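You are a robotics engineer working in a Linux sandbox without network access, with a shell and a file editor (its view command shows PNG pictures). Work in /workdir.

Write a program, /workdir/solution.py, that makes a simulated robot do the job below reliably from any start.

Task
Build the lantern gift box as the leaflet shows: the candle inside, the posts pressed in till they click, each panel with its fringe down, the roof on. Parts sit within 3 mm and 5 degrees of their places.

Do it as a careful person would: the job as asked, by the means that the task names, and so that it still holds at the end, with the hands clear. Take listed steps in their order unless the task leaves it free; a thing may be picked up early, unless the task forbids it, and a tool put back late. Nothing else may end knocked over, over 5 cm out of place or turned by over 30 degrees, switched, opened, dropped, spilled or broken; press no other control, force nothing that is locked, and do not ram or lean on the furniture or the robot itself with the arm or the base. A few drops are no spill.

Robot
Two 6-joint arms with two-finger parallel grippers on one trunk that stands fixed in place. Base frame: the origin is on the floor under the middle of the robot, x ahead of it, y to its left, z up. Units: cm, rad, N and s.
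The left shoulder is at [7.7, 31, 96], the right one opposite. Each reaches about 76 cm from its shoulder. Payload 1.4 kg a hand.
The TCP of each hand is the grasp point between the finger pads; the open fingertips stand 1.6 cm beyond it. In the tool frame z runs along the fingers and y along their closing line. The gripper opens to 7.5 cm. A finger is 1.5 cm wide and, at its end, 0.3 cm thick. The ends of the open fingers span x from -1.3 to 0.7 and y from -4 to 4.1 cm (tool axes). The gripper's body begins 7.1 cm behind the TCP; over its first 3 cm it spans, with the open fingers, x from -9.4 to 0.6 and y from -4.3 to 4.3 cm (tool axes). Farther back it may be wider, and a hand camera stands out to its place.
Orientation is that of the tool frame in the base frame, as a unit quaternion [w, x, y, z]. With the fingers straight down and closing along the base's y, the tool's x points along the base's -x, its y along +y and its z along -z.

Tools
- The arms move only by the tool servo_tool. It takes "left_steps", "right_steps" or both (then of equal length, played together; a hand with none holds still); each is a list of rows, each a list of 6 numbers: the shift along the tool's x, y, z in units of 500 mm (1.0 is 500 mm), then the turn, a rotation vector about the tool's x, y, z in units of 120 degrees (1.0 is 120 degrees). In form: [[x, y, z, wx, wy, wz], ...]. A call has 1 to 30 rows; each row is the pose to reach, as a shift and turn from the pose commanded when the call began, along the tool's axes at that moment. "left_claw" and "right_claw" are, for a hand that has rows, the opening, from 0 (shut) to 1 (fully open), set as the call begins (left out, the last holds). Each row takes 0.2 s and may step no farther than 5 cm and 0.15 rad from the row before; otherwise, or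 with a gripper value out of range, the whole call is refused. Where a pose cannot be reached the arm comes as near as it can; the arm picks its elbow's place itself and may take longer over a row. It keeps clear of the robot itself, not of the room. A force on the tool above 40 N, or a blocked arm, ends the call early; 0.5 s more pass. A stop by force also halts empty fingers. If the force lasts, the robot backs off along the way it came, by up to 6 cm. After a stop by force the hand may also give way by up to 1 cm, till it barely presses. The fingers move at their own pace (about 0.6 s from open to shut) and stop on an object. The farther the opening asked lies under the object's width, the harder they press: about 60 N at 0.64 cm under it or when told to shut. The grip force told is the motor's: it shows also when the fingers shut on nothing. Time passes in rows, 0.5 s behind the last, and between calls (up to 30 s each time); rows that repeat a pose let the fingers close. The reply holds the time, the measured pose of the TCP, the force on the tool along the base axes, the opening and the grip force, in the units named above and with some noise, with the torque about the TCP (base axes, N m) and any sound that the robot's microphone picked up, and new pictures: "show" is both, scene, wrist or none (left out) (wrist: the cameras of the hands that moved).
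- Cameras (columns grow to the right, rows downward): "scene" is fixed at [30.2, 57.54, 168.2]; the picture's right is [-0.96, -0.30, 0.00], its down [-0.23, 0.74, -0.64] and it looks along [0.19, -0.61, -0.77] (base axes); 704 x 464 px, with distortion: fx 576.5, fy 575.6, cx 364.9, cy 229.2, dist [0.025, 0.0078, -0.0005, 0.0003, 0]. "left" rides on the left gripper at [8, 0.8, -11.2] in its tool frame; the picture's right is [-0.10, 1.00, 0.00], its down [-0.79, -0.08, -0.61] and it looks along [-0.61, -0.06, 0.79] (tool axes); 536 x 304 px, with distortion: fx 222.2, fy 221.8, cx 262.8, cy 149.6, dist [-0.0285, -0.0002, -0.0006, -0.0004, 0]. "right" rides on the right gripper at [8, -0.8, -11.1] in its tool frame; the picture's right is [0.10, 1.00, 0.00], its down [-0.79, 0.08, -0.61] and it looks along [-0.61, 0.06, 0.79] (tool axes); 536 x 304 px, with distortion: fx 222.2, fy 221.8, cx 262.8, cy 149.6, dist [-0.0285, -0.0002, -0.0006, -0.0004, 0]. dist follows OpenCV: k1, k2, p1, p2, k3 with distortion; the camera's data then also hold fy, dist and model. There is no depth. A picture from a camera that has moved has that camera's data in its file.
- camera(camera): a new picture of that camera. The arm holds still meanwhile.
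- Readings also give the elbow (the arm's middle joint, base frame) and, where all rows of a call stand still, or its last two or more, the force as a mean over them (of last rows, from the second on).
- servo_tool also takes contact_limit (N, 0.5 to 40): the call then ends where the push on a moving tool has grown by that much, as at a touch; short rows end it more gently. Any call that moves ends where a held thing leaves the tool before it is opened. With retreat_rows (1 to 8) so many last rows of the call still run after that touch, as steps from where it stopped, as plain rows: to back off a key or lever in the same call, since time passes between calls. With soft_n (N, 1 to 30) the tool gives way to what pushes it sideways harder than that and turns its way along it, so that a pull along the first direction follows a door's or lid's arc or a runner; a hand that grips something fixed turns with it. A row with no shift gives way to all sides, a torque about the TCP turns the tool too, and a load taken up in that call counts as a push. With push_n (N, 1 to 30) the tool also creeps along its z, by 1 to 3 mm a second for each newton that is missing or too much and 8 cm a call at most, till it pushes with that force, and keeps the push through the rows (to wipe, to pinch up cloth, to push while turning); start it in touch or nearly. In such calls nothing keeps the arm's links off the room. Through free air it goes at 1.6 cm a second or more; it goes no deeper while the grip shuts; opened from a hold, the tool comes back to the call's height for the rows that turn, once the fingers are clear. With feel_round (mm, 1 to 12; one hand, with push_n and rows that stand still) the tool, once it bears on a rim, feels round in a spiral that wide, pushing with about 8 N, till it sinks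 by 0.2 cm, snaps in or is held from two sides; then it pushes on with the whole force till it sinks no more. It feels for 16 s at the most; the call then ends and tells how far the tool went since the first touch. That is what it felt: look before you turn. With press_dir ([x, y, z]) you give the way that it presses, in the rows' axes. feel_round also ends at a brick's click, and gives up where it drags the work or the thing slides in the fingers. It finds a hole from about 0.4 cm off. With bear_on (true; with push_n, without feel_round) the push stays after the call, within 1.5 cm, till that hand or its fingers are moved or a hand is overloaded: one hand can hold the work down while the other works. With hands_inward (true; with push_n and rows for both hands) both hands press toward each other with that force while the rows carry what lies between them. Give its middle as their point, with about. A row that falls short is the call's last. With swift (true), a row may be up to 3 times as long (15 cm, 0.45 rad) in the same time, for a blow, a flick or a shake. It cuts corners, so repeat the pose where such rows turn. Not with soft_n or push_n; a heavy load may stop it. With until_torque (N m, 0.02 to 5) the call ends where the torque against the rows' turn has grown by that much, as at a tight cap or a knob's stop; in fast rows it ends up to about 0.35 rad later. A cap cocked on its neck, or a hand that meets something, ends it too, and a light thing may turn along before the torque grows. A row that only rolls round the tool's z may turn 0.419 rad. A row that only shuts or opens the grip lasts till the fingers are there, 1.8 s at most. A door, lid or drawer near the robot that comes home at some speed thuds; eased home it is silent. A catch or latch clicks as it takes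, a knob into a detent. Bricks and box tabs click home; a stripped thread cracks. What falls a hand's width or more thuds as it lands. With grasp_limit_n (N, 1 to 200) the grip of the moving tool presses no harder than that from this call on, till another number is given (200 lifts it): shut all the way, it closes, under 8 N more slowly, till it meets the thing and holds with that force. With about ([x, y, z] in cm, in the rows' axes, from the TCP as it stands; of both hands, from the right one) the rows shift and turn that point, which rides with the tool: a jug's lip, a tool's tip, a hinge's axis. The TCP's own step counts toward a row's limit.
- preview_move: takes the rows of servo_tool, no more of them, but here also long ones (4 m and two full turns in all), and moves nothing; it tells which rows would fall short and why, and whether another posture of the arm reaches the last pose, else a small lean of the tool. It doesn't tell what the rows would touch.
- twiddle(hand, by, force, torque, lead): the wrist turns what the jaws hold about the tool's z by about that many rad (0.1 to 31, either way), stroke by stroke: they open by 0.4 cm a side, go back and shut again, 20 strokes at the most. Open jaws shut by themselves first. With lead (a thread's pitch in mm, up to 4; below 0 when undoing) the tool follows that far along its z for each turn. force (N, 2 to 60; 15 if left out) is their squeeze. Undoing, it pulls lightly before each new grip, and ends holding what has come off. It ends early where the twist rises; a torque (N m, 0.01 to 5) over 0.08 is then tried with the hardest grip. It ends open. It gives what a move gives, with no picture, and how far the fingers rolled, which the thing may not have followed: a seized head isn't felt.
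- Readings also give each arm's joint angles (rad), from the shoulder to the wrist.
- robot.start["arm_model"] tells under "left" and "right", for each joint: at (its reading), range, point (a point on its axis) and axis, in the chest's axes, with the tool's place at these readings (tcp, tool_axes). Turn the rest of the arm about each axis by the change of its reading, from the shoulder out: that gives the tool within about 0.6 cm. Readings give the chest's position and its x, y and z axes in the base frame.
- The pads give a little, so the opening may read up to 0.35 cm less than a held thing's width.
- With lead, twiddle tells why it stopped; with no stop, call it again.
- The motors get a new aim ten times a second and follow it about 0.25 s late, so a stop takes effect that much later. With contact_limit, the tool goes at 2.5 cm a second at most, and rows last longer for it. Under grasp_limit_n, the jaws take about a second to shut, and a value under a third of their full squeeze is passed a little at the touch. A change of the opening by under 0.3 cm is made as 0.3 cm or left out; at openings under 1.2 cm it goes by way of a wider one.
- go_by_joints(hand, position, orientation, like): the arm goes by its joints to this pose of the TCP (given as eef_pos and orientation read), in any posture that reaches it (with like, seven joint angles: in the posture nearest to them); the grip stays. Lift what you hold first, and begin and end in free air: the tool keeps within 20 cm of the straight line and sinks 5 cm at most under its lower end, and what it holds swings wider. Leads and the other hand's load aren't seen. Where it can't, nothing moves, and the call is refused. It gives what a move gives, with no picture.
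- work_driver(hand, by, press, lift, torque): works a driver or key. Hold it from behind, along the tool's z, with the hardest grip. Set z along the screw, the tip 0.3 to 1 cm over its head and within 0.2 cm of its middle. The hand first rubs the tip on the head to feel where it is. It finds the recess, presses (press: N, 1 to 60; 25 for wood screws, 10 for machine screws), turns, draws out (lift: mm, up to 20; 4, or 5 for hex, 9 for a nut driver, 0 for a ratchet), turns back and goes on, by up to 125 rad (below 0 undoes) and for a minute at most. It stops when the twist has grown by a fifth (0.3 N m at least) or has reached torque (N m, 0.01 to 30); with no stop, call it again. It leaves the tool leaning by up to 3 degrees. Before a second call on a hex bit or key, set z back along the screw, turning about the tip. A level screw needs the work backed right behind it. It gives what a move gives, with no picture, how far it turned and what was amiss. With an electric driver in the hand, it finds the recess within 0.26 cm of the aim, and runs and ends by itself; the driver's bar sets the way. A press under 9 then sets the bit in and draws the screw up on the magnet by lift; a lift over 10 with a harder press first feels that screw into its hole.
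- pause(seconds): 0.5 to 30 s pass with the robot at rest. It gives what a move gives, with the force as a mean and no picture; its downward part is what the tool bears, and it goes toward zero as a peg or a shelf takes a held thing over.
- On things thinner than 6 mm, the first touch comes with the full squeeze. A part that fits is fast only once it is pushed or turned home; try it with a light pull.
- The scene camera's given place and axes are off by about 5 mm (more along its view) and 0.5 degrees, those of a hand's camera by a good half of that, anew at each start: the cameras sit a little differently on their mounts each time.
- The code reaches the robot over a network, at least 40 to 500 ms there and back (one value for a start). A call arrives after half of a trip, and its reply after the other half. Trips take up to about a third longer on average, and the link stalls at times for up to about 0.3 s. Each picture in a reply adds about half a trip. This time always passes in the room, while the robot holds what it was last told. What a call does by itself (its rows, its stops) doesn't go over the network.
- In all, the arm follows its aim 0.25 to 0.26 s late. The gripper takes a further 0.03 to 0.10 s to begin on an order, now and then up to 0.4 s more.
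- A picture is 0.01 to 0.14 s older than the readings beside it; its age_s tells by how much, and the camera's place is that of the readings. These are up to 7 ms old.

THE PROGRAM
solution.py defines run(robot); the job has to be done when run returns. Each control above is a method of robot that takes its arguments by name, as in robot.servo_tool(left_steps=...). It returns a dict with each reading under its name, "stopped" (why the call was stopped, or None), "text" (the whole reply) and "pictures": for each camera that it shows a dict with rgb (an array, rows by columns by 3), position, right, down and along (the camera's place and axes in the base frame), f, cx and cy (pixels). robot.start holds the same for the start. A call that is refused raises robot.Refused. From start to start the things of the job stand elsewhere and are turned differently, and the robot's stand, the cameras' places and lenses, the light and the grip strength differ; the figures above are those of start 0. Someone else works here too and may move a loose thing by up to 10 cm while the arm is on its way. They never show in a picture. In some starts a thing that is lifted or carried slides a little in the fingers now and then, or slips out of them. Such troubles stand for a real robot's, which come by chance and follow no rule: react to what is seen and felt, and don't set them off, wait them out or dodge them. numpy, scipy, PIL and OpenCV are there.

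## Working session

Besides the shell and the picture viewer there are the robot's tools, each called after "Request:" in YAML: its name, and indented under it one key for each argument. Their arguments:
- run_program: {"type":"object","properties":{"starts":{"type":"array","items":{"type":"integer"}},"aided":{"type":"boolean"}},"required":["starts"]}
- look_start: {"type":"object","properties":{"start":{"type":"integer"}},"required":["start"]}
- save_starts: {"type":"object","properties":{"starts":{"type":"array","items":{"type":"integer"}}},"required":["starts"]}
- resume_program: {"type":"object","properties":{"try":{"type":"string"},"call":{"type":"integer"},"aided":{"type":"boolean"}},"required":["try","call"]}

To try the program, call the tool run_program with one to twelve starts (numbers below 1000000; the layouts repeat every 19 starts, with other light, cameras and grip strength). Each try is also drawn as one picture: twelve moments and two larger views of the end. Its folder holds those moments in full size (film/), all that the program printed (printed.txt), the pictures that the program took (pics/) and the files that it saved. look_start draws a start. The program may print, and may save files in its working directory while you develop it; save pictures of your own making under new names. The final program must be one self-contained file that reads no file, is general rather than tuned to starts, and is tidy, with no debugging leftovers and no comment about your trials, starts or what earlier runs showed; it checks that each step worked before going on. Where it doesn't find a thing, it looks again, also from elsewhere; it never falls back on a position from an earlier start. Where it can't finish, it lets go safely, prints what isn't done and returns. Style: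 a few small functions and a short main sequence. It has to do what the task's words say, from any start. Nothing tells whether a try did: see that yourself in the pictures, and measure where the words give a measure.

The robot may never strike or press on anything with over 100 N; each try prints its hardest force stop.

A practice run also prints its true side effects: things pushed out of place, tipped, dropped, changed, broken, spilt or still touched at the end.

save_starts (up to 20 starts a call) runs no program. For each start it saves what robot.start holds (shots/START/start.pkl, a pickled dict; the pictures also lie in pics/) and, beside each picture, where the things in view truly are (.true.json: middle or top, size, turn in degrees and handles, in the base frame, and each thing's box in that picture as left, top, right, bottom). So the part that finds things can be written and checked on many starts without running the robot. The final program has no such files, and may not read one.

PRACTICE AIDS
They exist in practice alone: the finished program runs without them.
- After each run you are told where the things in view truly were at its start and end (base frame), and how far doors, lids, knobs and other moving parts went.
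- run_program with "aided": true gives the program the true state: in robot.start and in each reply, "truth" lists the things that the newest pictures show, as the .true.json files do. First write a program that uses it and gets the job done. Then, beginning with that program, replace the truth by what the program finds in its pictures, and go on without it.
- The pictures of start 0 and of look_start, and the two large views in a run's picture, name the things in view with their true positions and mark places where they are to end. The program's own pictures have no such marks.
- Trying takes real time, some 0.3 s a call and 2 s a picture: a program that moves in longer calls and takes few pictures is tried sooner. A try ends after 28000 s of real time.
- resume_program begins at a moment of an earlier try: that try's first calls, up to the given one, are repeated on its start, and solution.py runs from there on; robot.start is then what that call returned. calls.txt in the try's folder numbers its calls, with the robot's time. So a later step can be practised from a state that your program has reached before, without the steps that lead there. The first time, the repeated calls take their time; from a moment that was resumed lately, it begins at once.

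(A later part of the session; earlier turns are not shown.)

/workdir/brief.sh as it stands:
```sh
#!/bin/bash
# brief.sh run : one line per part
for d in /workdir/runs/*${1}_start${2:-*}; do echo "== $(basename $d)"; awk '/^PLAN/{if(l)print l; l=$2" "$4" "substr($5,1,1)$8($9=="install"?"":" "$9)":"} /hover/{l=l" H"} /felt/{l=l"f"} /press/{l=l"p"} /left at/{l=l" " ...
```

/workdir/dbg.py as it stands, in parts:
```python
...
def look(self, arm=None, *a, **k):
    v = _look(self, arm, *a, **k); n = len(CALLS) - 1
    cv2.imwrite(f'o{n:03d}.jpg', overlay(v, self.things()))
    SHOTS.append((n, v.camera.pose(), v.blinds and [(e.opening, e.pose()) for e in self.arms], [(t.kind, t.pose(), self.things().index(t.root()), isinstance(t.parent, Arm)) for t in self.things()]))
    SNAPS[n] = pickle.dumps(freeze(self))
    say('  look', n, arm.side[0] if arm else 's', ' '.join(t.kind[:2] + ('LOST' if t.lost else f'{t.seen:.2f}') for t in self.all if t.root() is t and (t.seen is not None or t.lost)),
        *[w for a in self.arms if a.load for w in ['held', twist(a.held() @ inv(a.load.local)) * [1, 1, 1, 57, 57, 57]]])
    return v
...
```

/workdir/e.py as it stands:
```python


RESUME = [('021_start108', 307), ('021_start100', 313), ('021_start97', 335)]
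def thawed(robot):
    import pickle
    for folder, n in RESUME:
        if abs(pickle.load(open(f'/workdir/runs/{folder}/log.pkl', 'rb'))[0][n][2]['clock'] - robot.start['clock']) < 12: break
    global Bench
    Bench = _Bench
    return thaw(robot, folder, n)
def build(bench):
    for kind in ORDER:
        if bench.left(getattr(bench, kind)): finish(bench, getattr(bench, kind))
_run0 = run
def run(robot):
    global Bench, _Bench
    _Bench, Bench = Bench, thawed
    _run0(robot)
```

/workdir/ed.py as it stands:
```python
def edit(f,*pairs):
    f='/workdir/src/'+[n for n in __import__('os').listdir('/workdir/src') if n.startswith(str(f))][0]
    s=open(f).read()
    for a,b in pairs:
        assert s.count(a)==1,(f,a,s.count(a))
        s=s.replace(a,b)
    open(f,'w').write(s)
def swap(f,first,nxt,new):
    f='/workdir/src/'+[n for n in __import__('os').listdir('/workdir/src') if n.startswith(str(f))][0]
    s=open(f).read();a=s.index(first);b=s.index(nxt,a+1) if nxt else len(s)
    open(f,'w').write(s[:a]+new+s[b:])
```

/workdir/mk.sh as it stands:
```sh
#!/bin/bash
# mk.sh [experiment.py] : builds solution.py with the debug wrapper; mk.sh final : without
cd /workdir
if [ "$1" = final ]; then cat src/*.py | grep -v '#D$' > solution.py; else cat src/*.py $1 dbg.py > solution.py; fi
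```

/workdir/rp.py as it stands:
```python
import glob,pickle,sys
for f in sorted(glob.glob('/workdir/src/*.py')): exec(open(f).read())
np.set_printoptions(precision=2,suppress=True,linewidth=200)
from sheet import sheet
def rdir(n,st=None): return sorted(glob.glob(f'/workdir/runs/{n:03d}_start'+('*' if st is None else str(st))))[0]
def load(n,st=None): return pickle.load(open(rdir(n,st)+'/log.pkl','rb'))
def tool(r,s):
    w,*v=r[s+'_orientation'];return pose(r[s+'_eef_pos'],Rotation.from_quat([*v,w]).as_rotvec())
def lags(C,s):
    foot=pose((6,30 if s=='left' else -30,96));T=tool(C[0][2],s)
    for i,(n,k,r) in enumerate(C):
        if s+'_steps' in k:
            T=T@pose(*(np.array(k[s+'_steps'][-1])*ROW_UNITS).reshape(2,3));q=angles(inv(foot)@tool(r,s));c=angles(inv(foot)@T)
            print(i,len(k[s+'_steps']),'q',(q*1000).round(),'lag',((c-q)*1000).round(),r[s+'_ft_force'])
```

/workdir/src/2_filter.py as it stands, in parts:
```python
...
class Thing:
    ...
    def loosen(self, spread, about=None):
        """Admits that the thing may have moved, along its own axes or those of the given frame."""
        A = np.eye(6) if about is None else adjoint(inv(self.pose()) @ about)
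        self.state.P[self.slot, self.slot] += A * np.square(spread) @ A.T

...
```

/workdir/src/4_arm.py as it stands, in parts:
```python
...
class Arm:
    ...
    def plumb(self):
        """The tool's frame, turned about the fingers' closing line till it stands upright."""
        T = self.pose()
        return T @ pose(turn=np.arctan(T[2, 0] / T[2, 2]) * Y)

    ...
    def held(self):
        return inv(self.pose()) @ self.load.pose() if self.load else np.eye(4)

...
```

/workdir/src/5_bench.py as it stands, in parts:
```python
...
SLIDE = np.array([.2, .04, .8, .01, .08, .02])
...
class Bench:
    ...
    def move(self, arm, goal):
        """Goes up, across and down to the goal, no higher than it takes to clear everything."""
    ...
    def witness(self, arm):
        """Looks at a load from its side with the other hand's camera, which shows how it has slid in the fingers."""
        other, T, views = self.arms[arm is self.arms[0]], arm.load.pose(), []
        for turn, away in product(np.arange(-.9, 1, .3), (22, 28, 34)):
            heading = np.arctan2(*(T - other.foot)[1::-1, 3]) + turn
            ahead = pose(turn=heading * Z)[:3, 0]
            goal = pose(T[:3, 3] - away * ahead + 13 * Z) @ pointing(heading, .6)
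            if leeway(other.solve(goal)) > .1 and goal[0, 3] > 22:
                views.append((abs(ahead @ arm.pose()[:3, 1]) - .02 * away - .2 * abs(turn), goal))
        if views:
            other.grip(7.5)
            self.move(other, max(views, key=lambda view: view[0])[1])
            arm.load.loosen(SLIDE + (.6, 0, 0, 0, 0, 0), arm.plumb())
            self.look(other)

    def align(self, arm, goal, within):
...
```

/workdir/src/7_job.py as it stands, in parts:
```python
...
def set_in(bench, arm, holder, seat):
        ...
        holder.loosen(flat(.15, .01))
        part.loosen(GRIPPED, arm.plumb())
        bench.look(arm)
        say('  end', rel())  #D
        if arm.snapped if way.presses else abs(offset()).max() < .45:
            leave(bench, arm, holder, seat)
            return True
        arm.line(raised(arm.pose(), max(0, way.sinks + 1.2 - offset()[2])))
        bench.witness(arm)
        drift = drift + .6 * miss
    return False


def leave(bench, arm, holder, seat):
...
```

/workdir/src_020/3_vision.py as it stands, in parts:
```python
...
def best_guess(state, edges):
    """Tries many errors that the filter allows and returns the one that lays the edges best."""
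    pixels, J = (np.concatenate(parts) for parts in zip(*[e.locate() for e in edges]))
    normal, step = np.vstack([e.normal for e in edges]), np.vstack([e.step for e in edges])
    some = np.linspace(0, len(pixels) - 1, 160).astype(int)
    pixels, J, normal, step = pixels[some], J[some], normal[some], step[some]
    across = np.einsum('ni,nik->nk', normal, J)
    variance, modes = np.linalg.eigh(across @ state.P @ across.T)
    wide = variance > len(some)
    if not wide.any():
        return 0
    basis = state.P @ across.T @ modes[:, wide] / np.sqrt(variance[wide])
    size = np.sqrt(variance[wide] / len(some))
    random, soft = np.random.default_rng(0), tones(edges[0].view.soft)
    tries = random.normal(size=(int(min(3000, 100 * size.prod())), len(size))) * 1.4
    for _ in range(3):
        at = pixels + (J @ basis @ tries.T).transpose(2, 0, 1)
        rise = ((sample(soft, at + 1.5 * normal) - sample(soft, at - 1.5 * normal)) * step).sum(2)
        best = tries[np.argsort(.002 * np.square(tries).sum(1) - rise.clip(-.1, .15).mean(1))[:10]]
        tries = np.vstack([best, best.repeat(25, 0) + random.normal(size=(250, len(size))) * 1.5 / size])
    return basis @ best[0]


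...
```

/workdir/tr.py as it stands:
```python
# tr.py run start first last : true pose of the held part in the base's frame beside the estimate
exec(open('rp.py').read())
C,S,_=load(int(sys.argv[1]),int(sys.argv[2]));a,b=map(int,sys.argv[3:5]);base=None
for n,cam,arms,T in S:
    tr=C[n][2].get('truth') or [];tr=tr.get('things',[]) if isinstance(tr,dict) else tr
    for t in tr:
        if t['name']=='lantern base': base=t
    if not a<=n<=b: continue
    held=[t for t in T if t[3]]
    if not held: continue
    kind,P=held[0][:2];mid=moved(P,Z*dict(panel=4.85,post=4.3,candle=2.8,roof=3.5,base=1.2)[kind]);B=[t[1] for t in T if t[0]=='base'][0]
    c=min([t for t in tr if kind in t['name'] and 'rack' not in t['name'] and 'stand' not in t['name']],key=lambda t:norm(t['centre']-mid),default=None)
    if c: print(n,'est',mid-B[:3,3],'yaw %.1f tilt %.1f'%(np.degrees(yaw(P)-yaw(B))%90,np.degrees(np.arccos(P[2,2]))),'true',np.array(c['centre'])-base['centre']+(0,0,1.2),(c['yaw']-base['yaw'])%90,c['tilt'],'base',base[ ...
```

```bash
cd /workdir; grep -vE 'trials|settle|look [0-9]+ l ba' runs/025_start97/out.txt | cut -c1-125 | awk 'NR<=6 || NR>=40' | head -60;  python3 tr.py 25 97 120 200 | tail -12
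```

```text
PLAN 0 t774 panel left 0 lean 10 install [32.91 28.66] [4.6 0. ]
  hover [ 0.04 -0.04 10.57 -0.23  0.29  0.46] aim [0. 0.] drift [0. 0.]
  down [-0.25 -0.08  9.82 -0.1   1.19 -0.15]
  end [-0.23  0.04  9.85 -0.02  1.5  -0.29]
  look 11 r ba0.92 ra1.00 pa0.79 held [ 1.27 -0.01 -0.15 -0.15  1.52 -0.36]
  hover [ 0.19  0.02 10.77  0.1   0.49 -0.15] aim [0. 0.] drift [-0.15 -0.05]
  look 104 r ba0.95 ra1.00 pa0.41 held [ 4.43 -0.04 -1.13  0.35  8.46  1.99]
  hover [-0.03 -0.27 10.61 -0.15  0.01  0.01] aim [-0.09 -0.18] drift [-0.07  0.04]
  down [ 0.   -0.25  8.37 -0.18  0.13 -0.11]
   ! 111 stopped in row 6 (left hand): the force on the tool changed by as much as was asked; the commanded pose now lies on 
  end [ 0.38 -0.08  4.12 -0.22 -0.51 -0.27]
  look 116 r ba0.94 ra1.00 held [ 4.4  -0.13 -1.21  0.05  8.87  1.  ]
  hover [ 0.21  0.08 10.62 -0.14 -0.15  0.29] aim [0.2  0.07] drift [-0.02 -0.01]
  down [ 0.17  0.05  8.48 -0.06  0.07  0.15]
   ! 125 stopped in row 5 (left hand): the force on the tool changed by as much as was asked; the commanded pose now lies on 
  end [-0.34  0.19  4.47 -0.11  0.96 -0.04]
  look 130 r ba0.94 ra0.98 pa0.44 held [ 4.61 -0.11 -0.92  0.32 11.03  1.43]
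  look 134 l st0.97 ra0.95 pa0.52 held [ 4.61 -0.16 -0.94 -0.02 11.28  0.98]
  look 137 l st0.99 ra0.93 pa0.54 held [ 4.6  -0.15 -0.96 -0.01 11.21  0.97]
  look 139 l st0.97 ra0.98 pa0.55 held [ 4.59 -0.15 -0.97 -0.   11.11  0.98]
  hover [-0.04  0.04  2.22 -0.15 -0.02 -0.15] aim [0. 0.] drift [0. 0.]
  down [-0.07  0.03  0.62  0.17 -0.2  -0.2 ]
  look 142 l st0.97 ra0.96 pa0.48 held [ 4.57 -0.15 -0.98 -0.12 10.89  1.  ]
  end [-0.11  0.01 -0.67  0.09  0.02 -0.11]
  look 147 r ba0.91 ra0.98 held [ 4.57 -0.15 -0.98 -0.11 10.9   1.  ]
  look 149 l st0.99 ra0.96 pa0.50 held [ 4.29 -0.11 -1.56  0.11 11.67  1.5 ]
  look 153 l st0.99 ra0.94 pa0.55 held [ 4.16 -0.09 -1.71  0.21 12.46  1.7 ]
  look 156 l st0.96 ra0.96 pa0.53 held [ 4.08 -0.08 -1.75  0.25 12.44  1.74]
  hover [ 0.03  0.05  2.18  0.22  0.04 -0.1 ] aim [0. 0.] drift [-0.04  0.02]
  down [ 0.15  0.06  0.58  0.15 -0.2  -0.01]
  look 159 l st0.98 ra0.96 pa0.47 held [ 4.   -0.08 -1.77  0.14 12.2   1.68]
  end [-0.11 -0.07 -0.24 -0.19  0.17  0.02]
   ! 161 None {'heard': 'thud'}
  look 162 l st0.96 ra0.65 ro0.57
  left at [ 0.   -0.03 -0.    0.23  0.   -0.07] 0.17
TROUBLE the panel did not stay in its place
  look 165 l st1.00 ro0.89 paLOST
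  look 168 r ba0.95 ra0.99 paLOST
  look 173 s ba0.78 st0.99 ro0.81 paLOST
PLAN 183 t1137 panel left 0.11 lean 10 install [32.89 28.11] [ 4.6 -0. ]
TROUBLE the panel has moved
  look 194 s ba0.79 st0.97 ro0.81 paLOST
PLAN 204 t1181 panel left 0.09 lean 10 install [32.82 28.44] [4.6 0. ]
TROUBLE the panel has moved
  look 214 s ba0.81 st0.94 ro0.82 paLOST
  look 231 r ba0.91 st1.00 ra1.00 ro0.84 paLOST
  look 233 r ba0.87 st1.00 ra1.00 paLOST
  look 235 r ba0.90 st0.98 ra1.00 ro0.88 paLOST
  look 237 r st1.00 ro0.87 paLOST
  look 239 r ba0.85 st1.00 ra1.00 ro0.94 paLOST
  look 241 r ba0.89 st0.95 ra1.00 ro0.76 paLOST
  look 243 r ba0.86 st1.00 ra1.00 paLOST
TROUBLE the panel is nowhere to be seen
  look 246 r ba0.87 st0.99 ra1.00 ro0.88 paLOST
  look 248 s ba0.80 st0.98 ro0.82 paLOST
calls 249 clock None cpu 38.98
123 est [-0.22  4.5  17.87] yaw 0.3 tilt 0.2 true [ 0.2  4.5 20.9] 2.0 46 base [32.4, 24.1] 1.0 None
126 est [ 0.23  4.4  11.72] yaw 90.0 tilt 1.0 true [ 0.6  4.4 14.7] 1.0 45 base [32.4, 24.1] 1.0 stopped in row 5 (left hand): 
130 est [-0.37  4.47 16.88] yaw 0.2 tilt 0.4 true [ 0.6  4.5 21.1] 1.0 45 base [32.4, 24.1] 1.0 None
134 est [ 15.64 -13.38  10.24] yaw 9.4 tilt 0.8 true [ 16.1 -14.2  14.4] 10.0 45 base [32.4, 24.1] 1.0 None
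137 est [ 15.9  -13.13   7.68] yaw 9.0 tilt 0.5 true [ 16.4 -13.9  11.8] 9.0 45 base [32.4, 24.1] 1.0 None
139 est [ 15.98 -13.16   7.87] yaw 8.6 tilt 0.1 true [ 16.4 -13.9  12. ] 9.0 45 base [32.4, 24.1] 1.0 None
142 est [ 16.04 -13.14   4.98] yaw 8.7 tilt 0.1 true [ 16.5 -14.    9.1] 9.0 45 base [32.4, 24.1] 1.0 None
147 est [ 15.9  -12.96   7.34] yaw 8.8 tilt 1.0 true [ 16.4 -13.9  11.5] 8.0 46 base [32.4, 24.1] 1.0 None
149 est [ 16.25 -13.02   8.18] yaw 8.0 tilt 0.8 true [ 16.6 -13.8  11.6] 9.0 45 base [32.4, 24.1] 1.0 None
153 est [ 16.2  -13.09   8.02] yaw 8.4 tilt 1.2 true [ 16.6 -13.8  11.3] 9.0 45 base [32.4, 24.1] 1.0 None
156 est [ 16.04 -13.08   7.83] yaw 8.7 tilt 0.2 true [ 16.4 -13.7  11. ] 10.0 43 base [32.4, 24.1] 1.0 None
159 est [ 16.13 -13.2    5.41] yaw 8.7 tilt 0.3 true [ 16.4 -13.7   8.6] 10.0 44 base [32.4, 24.1] 1.0 None
```

```bash
cd /workdir; python3 - <<'EOF'
from ed import *
edit(7,("""        bench.witness(arm)
        drift = drift + .6 * miss
""","""        bench.witness(arm)
        if holder is bench.base and norm((arm.held() @ arm.move.grasp)[:3, 3] * (2, 1, 1)) > 2:
            break
        drift = drift + .6 * miss
"""))
edit(5,("""            arm.load.loosen(SLIDE + (.6, 0, 0, 0, 0, 0), arm.plumb())
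            self.look(other)
""","""            for _ in range(3):
                arm.load.loosen(SLIDE + (.6, 0, 0, 0, 0, 0), arm.plumb())
                self.look(other)
                if (arm.load.seen or 0) > .8:
                    break
"""))
EOF
./mk.sh e.py
```

```text
(no output)
```

Request:
resume_program:
  try: "021_start97"
  call: 335
  aided: true

```text
start 97: the program ran to its end; ended at 1000 s after 105 calls; force stops 0; side effects: none; picture: runs/026_start97/film.png
truly, at the start (base frame, cm): lantern base middle [52.3, -7.2, 75.2], turned -86.0 degrees; battery candle middle [43.7, 11.1, 76.8], turned -104.0 degrees; lantern panel middle [52.1, 11.5, 79.6], turned -79.0 degrees; lantern panel middle [55.7, 12.2, 79.6], turned -79.0 degrees; lantern panel middle [59.3, 12.9, 79.6], turned -79.0 degrees; lantern panel middle [63.0, 13.6, 79.6], turned -79.0 degrees; lantern roof middle [55.7, -43.5, 77.5], turned -15.0 degrees; lantern post middle [38.8, -23.8, 80.5], turned -73.0 degrees; lantern post middle [44.1, -22.2, 80.5], turned -73.0 degrees; lantern post middle [40.4, -29.2, 80.5], turned -73.0 degrees; lantern post middle [45.7, -27.6, 80.5], turned -73.0 degrees; post stand middle [42.2, -25.7, 75.1], turned -73.0 degrees; yellow gift soap middle [39.0, 61.5, 75.6], turned 0.0 degrees; red gift tray right inner wall middle [37.0, 71.7, 74.1], turned to 0.0 degrees (shut 90.0, open 0.0); red gift tray right wall top middle [37.0, 74.5, 74.1], turned to 0.0 degrees (shut 90.0, open 0.0); red gift tray right front ear middle [27.4, 77.0, 74.1], turned to 0.0 degrees (shut 90.0, open 0.0)
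truly, at the end (base frame, cm): lantern base middle [32.4, 24.1, 75.2], turned 1.0 degrees; lantern panel middle [27.7, 24.0, 81.2], turned -89.0 degrees; lantern panel middle [32.4, 19.4, 81.2], turned 1.0 degrees; lantern roof middle [32.3, 24.0, 89.1], turned 91.0 degrees; lantern post middle [27.8, 19.4, 80.7], turned 1.0 degrees; lantern post middle [27.7, 28.6, 80.7], turned 1.0 degrees; lantern post middle [37.0, 19.5, 80.7], turned 1.0 degrees; red gift tray right inner wall middle [37.0, 71.7, 74.1], turned to 0.0 degrees (shut 90.0, open 0.0); red gift tray right wall top middle [37.0, 74.5, 74.1], turned to 0.0 degrees (shut 90.0, open 0.0); red gift tray right outer wall middle [37.0, 77.3, 74.1], turned to 0.0 degrees (shut 90.0, open 0.0); post stand middle [41.3, -24.0, 75.1], turned -69.0 degrees; red gift tray right back ear middle [46.6, 77.0, 74.1], turned to 0.0 degrees (shut 90.0, open 0.0)
truly, parts that move: red gift tray right inner wall turns from 90 (shut) to 0 (open) degrees: 0 at the start, 0 to 0 on the way, 0 at the end; red gift tray right wall top turns from 90 (shut) to 0 (open) degrees: 0 at the start, 0 to 0 on the way, 0 at the end; red gift tray right front ear turns from 90 (shut) to 0 (open) degrees: 0 at the start, 0 to 0 on the way, 0 at the end; red gift tray right outer wall turns from 90 (shut) to 0 (open) degrees: 0 at the start, 0 to 0 on the way, 0 at the end; red gift tray right back ear turns from 90 (shut) to 0 (open) degrees: 0 at the start, 0 to 0 on the way, 0 at the end
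```

```bash
cd /workdir; ./brief.sh 026; grep -E 'look [0-9]+ r .*held|took' runs/026_start97/out.txt | cut -c1-125 | head
./mk.sh; cp -r src src_027
```

```text
== 026_start97
0 panel l10: H H 0.89|TROUBLE the panel does not go in|34 panel l10: H 0.94|61 roof r15 carry:|79 roof l10: H 0.86|calls 106 clock None cpu 16.84|
  look 11 r ba0.91 ra1.00 pa0.80 held [ 1.2  -0.01 -0.57 -0.12  2.43 -0.17]
  look 12 r ba0.91 ra1.00 pa0.77 held [ 1.21 -0.01 -0.57 -0.13  2.29 -0.28]
  look 13 r ba0.91 ra1.00 pa0.69 held [ 1.21 -0.01 -0.54 -0.17  2.29 -0.38]
  took panel 0.18 [ 0.03 -0.04  0.01  0.3   0.27  0.18]
  took roof 2.07 [ 0.21 -0.05  0.23  0.25  0.41  0.05]
  look 72 r ro0.87 held [-0.16 -0.01  0.05  0.28 -0.02 -0.14]
  took roof 2.07 [-0.08  0.02  0.11 -0.03  0.37  0.17]
```

Request:
run_program:
  starts: [116,119,127,114,128,121,126,133,135,138,146,117]
  aided: true

```text
start 116: the program ran to its end; ended at 861 s after 388 calls; force stops 0; side effects: none; picture: runs/027_start116/film.png
truly, at the start (base frame, cm): lantern base middle [52.3, -7.2, 75.2], turned -86.0 degrees; battery candle middle [43.7, 11.1, 76.8], turned -104.0 degrees; lantern panel middle [52.1, 11.5, 79.6], turned -79.0 degrees; lantern panel middle [55.7, 12.2, 79.6], turned -79.0 degrees; lantern panel middle [59.3, 12.9, 79.6], turned -79.0 degrees; lantern panel middle [63.0, 13.6, 79.6], turned -79.0 degrees; lantern roof middle [55.7, -43.5, 77.5], turned -15.0 degrees; lantern post middle [38.8, -23.8, 80.5], turned -73.0 degrees; lantern post middle [44.1, -22.2, 80.5], turned -73.0 degrees; lantern post middle [40.4, -29.2, 80.5], turned -73.0 degrees; lantern post middle [45.7, -27.6, 80.5], turned -73.0 degrees; post stand middle [42.2, -25.7, 75.1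], turned -73.0 degrees; yellow gift soap middle [39.0, 61.5, 75.6], turned 0.0 degrees; red gift tray right inner wall middle [37.0, 71.7, 74.1], turned to 0.0 degrees (shut 90.0, open 0.0); red gift tray right wall top middle [37.0, 74.5, 74.1], turned to 0.0 degrees (shut 90.0, open 0.0); red gift tray right front ear middle [27.4, 77.0, 74.1], turned to 0.0 degrees (shut 90.0, open 0.0)
truly, at the end (base frame, cm): lantern base middle [32.8, 25.1, 75.2], turned -90.0 degrees; lantern panel middle [32.8, 29.7, 81.2], turned 0.0 degrees; lantern roof middle [32.8, 25.1, 89.1], turned 0.0 degrees; lantern post middle [37.4, 29.7, 80.7], turned 0.0 degrees; post stand middle [40.8, -24.5, 75.1], turned -72.0 degrees
truly, parts that move: red gift tray right inner wall turns from 90 (shut) to 0 (open) degrees: 0 at the start, 0 to 0 on the way, 0 at the end; red gift tray right wall top turns from 90 (shut) to 0 (open) degrees: 0 at the start, 0 to 0 on the way, 0 at the end; red gift tray right front ear turns from 90 (shut) to 0 (open) degrees: 0 at the start, 0 to 0 on the way, 0 at the end; red gift tray right outer wall turns from 90 (shut) to 0 (open) degrees: 0 at the start, 0 to 0 on the way, 0 at the end; red gift tray right back ear turns from 90 (shut) to 0 (open) degrees: 0 at the start, 0 to 0 on the way, 0 at the end

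start 119: the program ran to its end; ended at 663 s after 317 calls; force stops 0; side effects: none; picture: runs/027_start119/film.png
truly, at the start (base frame, cm): lantern base middle [62.2, 24.2, 75.2], turned -20.0 degrees; battery candle middle [61.4, 47.9, 76.8], turned -128.0 degrees; lantern panel middle [38.4, 43.7, 79.6], turned -108.0 degrees; lantern panel middle [41.9, 42.5, 79.6], turned -108.0 degrees; lantern panel middle [45.4, 41.4, 79.6], turned -108.0 degrees; lantern panel middle [49.0, 40.2, 79.6], turned -108.0 degrees; lantern roof middle [48.1, -13.7, 77.5], turned -105.0 degrees; lantern post middle [34.9, 18.5, 80.5], turned -93.0 degrees; lantern post middle [40.5, 18.2, 80.5], turned -93.0 degrees; lantern post middle [34.7, 12.9, 80.5], turned -93.0 degrees; lantern post middle [40.3, 12.7, 80.5], turned -93.0 degrees; post stand middle [37.6, 15.6, 75.1], turned -93.0 degrees; panel rack middle [43.7, 41.9, 75.2], turned -108.0 degrees
truly, at the end (base frame, cm): lantern base middle [33.3, 29.2, 75.2], turned -90.0 degrees; lantern panel middle [33.3, 33.8, 81.2], turned -180.0 degrees; lantern roof middle [33.4, 29.1, 89.1], turned 0.0 degrees; lantern post middle [28.7, 33.8, 80.7], turned 0.0 degrees; lantern post middle [37.9, 33.8, 80.7], turned -90.0 degrees; panel rack middle [43.5, 42.0, 75.2], turned -108.0 degrees

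start 127: the program ran to its end; ended at 953 s after 415 calls; force stops 0; side effects: none; picture: runs/027_start127/film.png
truly, at the start (base frame, cm): lantern base middle [41.6, 4.3, 75.2], turned 178.0 degrees; battery candle middle [58.7, 30.3, 76.8], turned 28.0 degrees; lantern panel middle [40.5, 27.2, 79.6], turned -118.0 degrees; lantern panel middle [43.7, 25.5, 79.6], turned -118.0 degrees; lantern panel middle [47.0, 23.8, 79.6], turned -118.0 degrees; lantern panel middle [50.3, 22.0, 79.6], turned -118.0 degrees; lantern roof middle [41.9, -30.4, 77.5], turned 146.0 degrees; lantern post middle [63.5, 0.3, 80.5], turned -94.0 degrees; lantern post middle [69.1, -0.1, 80.5], turned -94.0 degrees; lantern post middle [63.1, -5.3, 80.5], turned -94.0 degrees; lantern post middle [68.7, -5.7, 80.5], turned -94.0 degrees; panel rack middle [45.4, 24.6, 75.2], turned -118.0 degrees; yellow gift soap middle [44.0, 76.5, 75.6], turned 0.0 degrees; post stand middle [66.1, -2.7, 75.1], turned -94.0 degrees
truly, at the end (base frame, cm): lantern base middle [34.9, 0.3, 75.2], turned 179.0 degrees; battery candle middle [34.9, 0.4, 78.5], turned 54.0 degrees; lantern panel middle [35.0, 4.9, 81.2], turned 179.0 degrees; lantern panel middle [30.3, 0.4, 81.2], turned 89.0 degrees; lantern panel middle [34.8, -4.3, 81.2], turned 179.0 degrees; lantern panel middle [39.5, 0.2, 81.2], turned 89.0 degrees; lantern roof middle [34.8, 0.4, 89.1], turned 179.0 degrees; lantern post middle [39.6, 4.9, 80.7], turned -1.0 degrees; lantern post middle [39.4, -4.3, 80.7], turned -2.0 degrees; lantern post middle [30.2, -4.2, 80.7], turned -1.0 degrees; lantern post middle [30.4, 5.0, 80.7], turned -1.0 degrees; panel rack middle [45.2, 24.7, 75.2],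 turned -119.0 degrees

start 114: the program ran to its end; ended at 656 s after 328 calls; force stops 0; side effects: none; picture: runs/027_start114/film.png
truly, at the start (base frame, cm): lantern base middle [44.3, 1.0, 75.2], turned -176.0 degrees; battery candle middle [67.0, 26.8, 76.8], turned -160.0 degrees; lantern panel middle [46.0, 23.7, 79.6], turned -121.0 degrees; lantern panel middle [49.2, 21.8, 79.6], turned -121.0 degrees; lantern panel middle [52.3, 19.8, 79.6], turned -121.0 degrees; lantern panel middle [55.5, 17.9, 79.6], turned -121.0 degrees; lantern roof middle [55.3, -38.9, 77.5], turned 16.0 degrees; lantern post middle [48.0, -12.9, 80.5], turned -98.0 degrees; lantern post middle [53.5, -13.7, 80.5], turned -98.0 degrees; lantern post middle [47.2, -18.5, 80.5], turned -98.0 degrees; lantern post middle [52.7, -19.3, 80.5], turned -98.0 degrees; panel rack middle [50.8, 20.8, 75.2], turned -121.0 degrees; yellow gift soap middle [49.0, 71.5, 75.6], turned 0.0 degrees
truly, at the end (base frame, cm): lantern base middle [34.9, -0.5, 75.2], turned -180.0 degrees; battery candle middle [34.8, -0.4, 78.5], turned 49.0 degrees; lantern panel middle [39.5, -0.5, 81.2], turned 90.0 degrees; lantern panel middle [34.8, 4.1, 81.2], turned -180.0 degrees; lantern panel middle [30.3, -0.5, 81.2], turned 90.0 degrees; lantern panel middle [34.9, -5.1, 81.2], turned -180.0 degrees; lantern roof middle [34.9, -0.4, 89.1], turned 90.0 degrees; lantern post middle [39.5, 4.1, 80.7], turned -89.0 degrees; lantern post middle [30.3, -5.1, 80.7], turned 0.0 degrees; lantern post middle [39.5, -5.1, 80.7], turned -90.0 degrees; lantern post middle [30.3, 4.1, 80.7], turned -1.0 degrees

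start 128: the program ran to its end; ended at 919 s after 428 calls; force stops 0; side effects: none; picture: runs/027_start128/film.png
truly, at the start (base frame, cm): lantern base middle [52.0, 9.1, 75.2], turned -173.0 degrees; battery candle middle [68.2, 34.4, 76.8], turned -138.0 degrees; lantern panel middle [47.4, 31.7, 79.6], turned -118.0 degrees; lantern panel middle [50.6, 29.9, 79.6], turned -118.0 degrees; lantern panel middle [53.9, 28.2, 79.6], turned -118.0 degrees; lantern panel middle [57.2, 26.4, 79.6], turned -118.0 degrees; lantern roof middle [52.6, -26.3, 77.5], turned -46.0 degrees; lantern post middle [50.3, -6.6, 80.5], turned -80.0 degrees; lantern post middle [55.8, -5.7, 80.5], turned -80.0 degrees; lantern post middle [51.2, -12.2, 80.5], turned -80.0 degrees; lantern post middle [56.7, -11.2, 80.5], turned -80.0 degrees; post stand middle [53.5, -8.9, 75.1], turned -80.0 degrees; panel rack middle [52.3, 29.1, 75.2], turned -118.0 degrees; yellow gift soap middle [44.0, 76.5, 75.6], turned 0.0 degrees
truly, at the end (base frame, cm): lantern base middle [32.2, 4.5, 75.2], turned 90.0 degrees; battery candle middle [32.1, 4.6, 78.5], turned 162.0 degrees; lantern panel middle [36.7, 4.5, 81.2], turned 90.0 degrees; lantern panel middle [32.1, 9.1, 81.2], turned 180.0 degrees; lantern panel middle [27.5, 4.6, 81.2], turned 90.0 degrees; lantern panel middle [32.1, -0.1, 81.2], turned 180.0 degrees; lantern roof middle [32.2, 4.5, 89.1], turned 0.0 degrees; lantern post middle [36.8, 9.1, 80.7], turned 0.0 degrees; lantern post middle [27.5, 0.0, 80.7], turned -1.0 degrees; lantern post middle [27.6, 9.2, 80.7], turned -1.0 degrees; lantern post middle [36.7, -0.1, 80.7], turned -1.0 degrees

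start 121: the program ran to its end; ended at 713 s after 337 calls; force stops 0; side effects: none; picture: runs/027_start121/film.png
truly, at the start (base frame, cm): lantern base middle [36.3, 10.5, 75.2], turned 78.0 degrees; battery candle middle [56.8, 19.4, 76.8], turned 104.0 degrees; lantern panel middle [38.2, 25.4, 79.6], turned -82.0 degrees; lantern panel middle [41.9, 25.9, 79.6], turned -82.0 degrees; lantern panel middle [45.6, 26.4, 79.6], turned -82.0 degrees; lantern panel middle [49.2, 27.0, 79.6], turned -82.0 degrees; lantern roof middle [46.0, -20.6, 77.5], turned 124.0 degrees; lantern post middle [48.9, 1.5, 80.5], turned -70.0 degrees; lantern post middle [54.1, 3.4, 80.5], turned -70.0 degrees; lantern post middle [50.8, -3.7, 80.5], turned -70.0 degrees; lantern post middle [56.0, -1.9, 80.5], turned -70.0 degrees; panel rack middle [43.7, 26.2, 75.2], turned -82.0 degrees; yellow gift soap middle [39.0, 81.5, 75.6], turned 0.0 degrees
truly, at the end (base frame, cm): lantern base middle [33.2, 38.2, 75.2], turned 90.0 degrees; lantern panel middle [33.1, 42.8, 81.2], turned 0.0 degrees; lantern roof middle [33.2, 38.2, 89.1], turned -180.0 degrees; lantern post middle [37.8, 42.8, 80.7], turned -90.0 degrees; panel rack middle [43.5, 26.1, 75.2], turned -82.0 degrees; yellow gift soap middle [39.0, 81.5, 75.6], turned 0.0 degrees

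start 126: the program ran to its end; ended at 810 s after 323 calls; force stops 0; side effects: none; picture: runs/027_start126/film.png
truly, at the start (base frame, cm): lantern base middle [46.7, -5.0, 75.2], turned -5.0 degrees; battery candle middle [61.0, 18.4, 76.8], turned 91.0 degrees; lantern panel middle [40.5, 14.5, 79.6], turned -77.0 degrees; lantern panel middle [44.1, 15.3, 79.6], turned -77.0 degrees; lantern panel middle [47.7, 16.1, 79.6], turned -77.0 degrees; lantern panel middle [51.3, 17.0, 79.6], turned -77.0 degrees; lantern roof middle [65.5, -4.8, 77.5], turned 5.0 degrees; lantern post middle [54.2, -18.2, 80.5], turned -117.0 degrees; lantern post middle [59.1, -20.7, 80.5], turned -117.0 degrees; lantern post middle [51.6, -23.1, 80.5], turned -117.0 degrees; lantern post middle [56.6, -25.7, 80.5], turned -117.0 degrees; yellow gift soap middle [44.0, 66.5, 75.6], turned 0.0 degrees; panel rack middle [45.9, 15.7, 75.2], turned -77.0 degrees; red gift tray right inner wall middle [42.0, 76.7, 74.1], turned to 0.0 degrees (shut 90.0, open 0.0); red gift tray right front ear middle [32.4, 82.0, 74.1], turned to 0.0 degrees (shut 90.0, open 0.0); red gift tray right wall top middle [42.0, 79.5, 74.1], turned to 0.0 degrees (shut 90.0, open 0.0)
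truly, at the end (base frame, cm): lantern base middle [35.5, -1.6, 75.2], turned 0.0 degrees; battery candle middle [35.6, -1.7, 78.5], turned -57.0 degrees; lantern panel middle [35.5, 3.0, 81.2], turned 0.0 degrees; lantern panel middle [31.0, -1.6, 81.2], turned -90.0 degrees; lantern panel middle [35.5, -6.3, 81.2], turned 0.0 degrees; lantern panel middle [40.2, -1.7, 81.2], turned -90.0 degrees; lantern roof middle [35.6, -1.6, 89.1], turned 0.0 degrees; lantern post middle [40.1, -6.2, 80.7], turned -90.0 degrees; lantern post middle [30.9, -6.2, 80.7], turned 0.0 degrees; lantern post middle [40.1, 3.0, 80.7], turned -90.0 degrees; lantern post middle [30.9, 3.0, 80.7], turned -1.0 degrees; yellow gift soap middle [44.0, 66.5, 75.6], turned 0.0 degrees; red gift tray right inner wall middle [42.0, 76.7, 74.1], turned to 0.0 degrees (shut 90.0, open 0.0); red gift tray right wall top middle [42.0, 79.5, 74.1], turned to 0.0 degrees (shut 90.0, open 0.0); red gift tray right outer wall middle [42.0, 82.3, 74.1], turned to 0.0 degrees (shut 90.0, open 0.0)
truly, parts that move: red gift tray right inner wall turns from 90 (shut) to 0 (open) degrees: 0 at the start, 0 to 0 on the way, 0 at the end; red gift tray right front ear turns from 90 (shut) to 0 (open) degrees: 0 at the start, 0 to 0 on the way, 0 at the end; red gift tray right wall top turns from 90 (shut) to 0 (open) degrees: 0 at the start, 0 to 0 on the way, 0 at the end; red gift tray right outer wall turns from 90 (shut) to 0 (open) degrees: 0 at the start, 0 to 0 on the way, 0 at the end

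start 133: the program ran to its end; ended at 762 s after 355 calls; force stops 0; side effects: none; picture: runs/027_start133/film.png
truly, at the start (base frame, cm): lantern base middle [44.3, 1.0, 75.2], turned -176.0 degrees; battery candle middle [67.0, 26.8, 76.8], turned -160.0 degrees; lantern panel middle [46.0, 23.7, 79.6], turned -121.0 degrees; lantern panel middle [49.2, 21.8, 79.6], turned -121.0 degrees; lantern panel middle [52.3, 19.8, 79.6], turned -121.0 degrees; lantern panel middle [55.5, 17.9, 79.6], turned -121.0 degrees; lantern roof middle [55.3, -38.9, 77.5], turned 16.0 degrees; lantern post middle [48.0, -12.9, 80.5], turned -98.0 degrees; lantern post middle [53.5, -13.7, 80.5], turned -98.0 degrees; lantern post middle [47.2, -18.5, 80.5], turned -98.0 degrees; lantern post middle [52.7, -19.3, 80.5], turned -98.0 degrees; post stand middle [50.3, -16.1, 75.1], turned -98.0 degrees; yellow gift soap middle [49.0, 71.5, 75.6], turned 0.0 degrees; panel rack middle [50.8, 20.8, 75.2], turned -121.0 degrees
truly, at the end (base frame, cm): lantern base middle [35.4, 0.9, 75.2], turned -178.0 degrees; battery candle middle [35.4, 1.0, 78.5], turned 144.0 degrees; lantern panel middle [39.9, 1.1, 81.2], turned 92.0 degrees; lantern panel middle [35.2, 5.5, 81.2], turned -178.0 degrees; lantern panel middle [30.7, 0.8, 81.2], turned 92.0 degrees; lantern panel middle [35.5, -3.7, 81.2], turned -178.0 degrees; lantern roof middle [35.4, 1.0, 89.1], turned 92.0 degrees; lantern post middle [40.1, -3.5, 80.7], turned -178.0 degrees; lantern post middle [30.9, -3.8, 80.7], turned 1.0 degrees; lantern post middle [30.6, 5.4, 80.7], turned 2.0 degrees; lantern post middle [39.8, 5.7, 80.7], turned 2.0 degrees

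start 135: the program ran to its end; ended at 890 s after 390 calls; force stops 0; side effects: none; picture: runs/027_start135/film.png
truly, at the start (base frame, cm): lantern base middle [52.3, -7.2, 75.2], turned -86.0 degrees; battery candle middle [43.7, 11.1, 76.8], turned -104.0 degrees; lantern panel middle [52.1, 11.5, 79.6], turned -79.0 degrees; lantern panel middle [55.7, 12.2, 79.6], turned -79.0 degrees; lantern panel middle [59.3, 12.9, 79.6], turned -79.0 degrees; lantern panel middle [63.0, 13.6, 79.6], turned -79.0 degrees; lantern roof middle [55.7, -43.5, 77.5], turned -15.0 degrees; lantern post middle [38.8, -23.8, 80.5], turned -73.0 degrees; lantern post middle [44.1, -22.2, 80.5], turned -73.0 degrees; lantern post middle [40.4, -29.2, 80.5], turned -73.0 degrees; lantern post middle [45.7, -27.6, 80.5], turned -73.0 degrees; yellow gift soap middle [39.0, 61.5, 75.6], turned 0.0 degrees; post stand middle [42.2, -25.7, 75.1], turned -73.0 degrees; red gift tray right inner wall middle [37.0, 71.7, 74.1], turned to 0.0 degrees (shut 90.0, open 0.0); red gift tray right wall top middle [37.0, 74.5, 74.1], turned to 0.0 degrees (shut 90.0, open 0.0); red gift tray right front ear middle [27.4, 77.0, 74.1], turned to 0.0 degrees (shut 90.0, open 0.0)
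truly, at the end (base frame, cm): lantern base middle [33.2, 25.1, 75.2], turned 0.0 degrees; lantern panel middle [33.2, 20.6, 81.2], turned 0.0 degrees; lantern roof middle [33.2, 25.1, 89.1], turned 0.0 degrees; lantern post middle [28.6, 20.5, 80.7], turned -1.0 degrees; lantern post middle [37.8, 20.5, 80.7], turned 0.0 degrees; yellow gift soap middle [39.0, 61.5, 75.6], turned 0.0 degrees; red gift tray right inner wall middle [37.0, 71.7, 74.1], turned to 0.0 degrees (shut 90.0, open 0.0); red gift tray right front ear middle [27.4, 77.0, 74.1], turned to 0.0 degrees (shut 90.0, open 0.0); red gift tray right wall top middle [37.0, 74.5, 74.1], turned to 0.0 degrees (shut 90.0, open 0.0); red gift tray right outer wall middle [37.0, 77.3, 74.1], turned to 0.0 degrees (shut 90.0, open 0.0); post stand middle [40.8, -24.2, 75.1], turned -72.0 degrees; red gift tray right back ear middle [46.6, 77.0, 74.1], turned to 0.0 degrees (shut 90.0, open 0.0)
truly, parts that move: red gift tray right inner wall turns from 90 (shut) to 0 (open) degrees: 0 at the start, 0 to 0 on the way, 0 at the end; red gift tray right wall top turns from 90 (shut) to 0 (open) degrees: 0 at the start, 0 to 0 on the way, 0 at the end; red gift tray right front ear turns from 90 (shut) to 0 (open) degrees: 0 at the start, 0 to 0 on the way, 0 at the end; red gift tray right outer wall turns from 90 (shut) to 0 (open) degrees: 0 at the start, 0 to 0 on the way, 0 at the end; red gift tray right back ear turns from 90 (shut) to 0 (open) degrees: 0 at the start, 0 to 0 on the way, 0 at the end

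start 138: the program ran to its end; ended at 651 s after 309 calls; force stops 0; side effects: none; picture: runs/027_start138/film.png
truly, at the start (base frame, cm): lantern base middle [62.2, 24.2, 75.2], turned -20.0 degrees; battery candle middle [61.4, 47.9, 76.8], turned -128.0 degrees; lantern panel middle [38.4, 43.7, 79.6], turned -108.0 degrees; lantern panel middle [41.9, 42.5, 79.6], turned -108.0 degrees; lantern panel middle [45.4, 41.4, 79.6], turned -108.0 degrees; lantern panel middle [49.0, 40.2, 79.6], turned -108.0 degrees; lantern roof middle [48.1, -13.7, 77.5], turned -105.0 degrees; lantern post middle [34.9, 18.5, 80.5], turned -93.0 degrees; lantern post middle [40.5, 18.2, 80.5], turned -93.0 degrees; lantern post middle [34.7, 12.9, 80.5], turned -93.0 degrees; lantern post middle [40.3, 12.7, 80.5], turned -93.0 degrees; post stand middle [37.6, 15.6, 75.1], turned -93.0 degrees; panel rack middle [43.7, 41.9, 75.2], turned -108.0 degrees
truly, at the end (base frame, cm): lantern base middle [33.1, 29.7, 75.2], turned -90.0 degrees; lantern panel middle [33.0, 34.3, 81.2], turned -180.0 degrees; lantern roof middle [33.1, 29.6, 89.1], turned 0.0 degrees; lantern post middle [28.5, 34.3, 80.7], turned 0.0 degrees; lantern post middle [37.7, 34.3, 80.7], turned -89.0 degrees; panel rack middle [43.5, 42.0, 75.2], turned -108.0 degrees

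start 146: the program ran to its end; ended at 904 s after 411 calls; force stops 0; side effects: none; picture: runs/027_start146/film.png
truly, at the start (base frame, cm): lantern base middle [41.6, 4.3, 75.2], turned 178.0 degrees; battery candle middle [58.7, 30.3, 76.8], turned 28.0 degrees; lantern panel middle [40.5, 27.2, 79.6], turned -118.0 degrees; lantern panel middle [43.7, 25.5, 79.6], turned -118.0 degrees; lantern panel middle [47.0, 23.8, 79.6], turned -118.0 degrees; lantern panel middle [50.3, 22.0, 79.6], turned -118.0 degrees; lantern roof middle [41.9, -30.4, 77.5], turned 146.0 degrees; lantern post middle [63.5, 0.3, 80.5], turned -94.0 degrees; lantern post middle [69.1, -0.1, 80.5], turned -94.0 degrees; lantern post middle [63.1, -5.3, 80.5], turned -94.0 degrees; lantern post middle [68.7, -5.7, 80.5], turned -94.0 degrees; panel rack middle [45.4, 24.6, 75.2], turned -118.0 degrees; yellow gift soap middle [44.0, 76.5, 75.6], turned 0.0 degrees; post stand middle [66.1, -2.7, 75.1], turned -94.0 degrees
truly, at the end (base frame, cm): lantern base middle [37.2, 7.1, 75.2], turned 179.0 degrees; battery candle middle [37.3, 7.2, 78.5], turned 32.0 degrees; lantern panel middle [37.4, 11.7, 81.2], turned 179.0 degrees; lantern panel middle [32.7, 7.1, 81.2], turned 89.0 degrees; lantern panel middle [37.2, 2.4, 81.2], turned 179.0 degrees; lantern panel middle [41.8, 7.0, 81.2], turned 89.0 degrees; lantern roof middle [37.3, 7.1, 89.1], turned 179.0 degrees; lantern post middle [41.9, 11.6, 80.7], turned -2.0 degrees; lantern post middle [41.8, 2.4, 80.7], turned -90.0 degrees; lantern post middle [32.6, 2.5, 80.7], turned -1.0 degrees; lantern post middle [32.7, 11.7, 80.7], turned -2.0 degrees; panel rack middle [45.1, 24.7, 75.2],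 turned -119.0 degrees

start 117: the program ran to its end; ended at 911 s after 402 calls; force stops 0; side effects: none; picture: runs/027_start117/film.png
truly, at the start (base frame, cm): lantern base middle [48.5, 5.6, 75.2], turned -27.0 degrees; battery candle middle [46.8, 43.7, 76.8], turned 23.0 degrees; lantern panel middle [54.4, 26.7, 79.6], turned -109.0 degrees; lantern panel middle [57.9, 25.5, 79.6], turned -109.0 degrees; lantern panel middle [61.4, 24.3, 79.6], turned -109.0 degrees; lantern panel middle [65.0, 23.2, 79.6], turned -109.0 degrees; lantern roof middle [57.0, -40.3, 77.5], turned 70.0 degrees; lantern post middle [48.9, -16.2, 80.5], turned -76.0 degrees; lantern post middle [54.3, -14.8, 80.5], turned -76.0 degrees; lantern post middle [50.2, -21.6, 80.5], turned -76.0 degrees; lantern post middle [55.6, -20.3, 80.5], turned -76.0 degrees; yellow gift soap middle [49.0, 71.5, 75.6], turned 0.0 degrees
truly, at the end (base frame, cm): lantern base middle [37.3, 0.1, 75.2], turned -2.0 degrees; battery candle middle [37.3, 0.1, 78.5], turned -97.0 degrees; lantern panel middle [37.4, 4.6, 81.2], turned 178.0 degrees; lantern panel middle [32.8, 0.2, 81.2], turned 88.0 degrees; lantern panel middle [37.2, -4.6, 81.2], turned 178.0 degrees; lantern panel middle [42.0, -0.1, 81.2], turned 88.0 degrees; lantern roof middle [37.4, 0.1, 89.1], turned 88.0 degrees; lantern post middle [32.6, -4.4, 80.7], turned -2.0 degrees; lantern post middle [41.8, -4.7, 80.7], turned -91.0 degrees; lantern post middle [32.9, 4.8, 80.7], turned -3.0 degrees; lantern post middle [42.1, 4.5, 80.7], turned -2.0 degrees; yellow gift soap middle [49.0, 71.5, 75.6], turned 0.0 degrees
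truly, parts that move: red gift tray right inner wall turns from 90 (shut) to 0 (open) degrees: 0 at the start, 0 to 0 on the way, 0 at the end; red gift tray right wall top turns from 90 (shut) to 0 (open) degrees: 0 at the start, 0 to 0 on the way, 0 at the end; red gift tray right outer wall turns from 90 (shut) to 0 (open) degrees: 0 at the start, 0 to 0 on the way, 0 at the end
```

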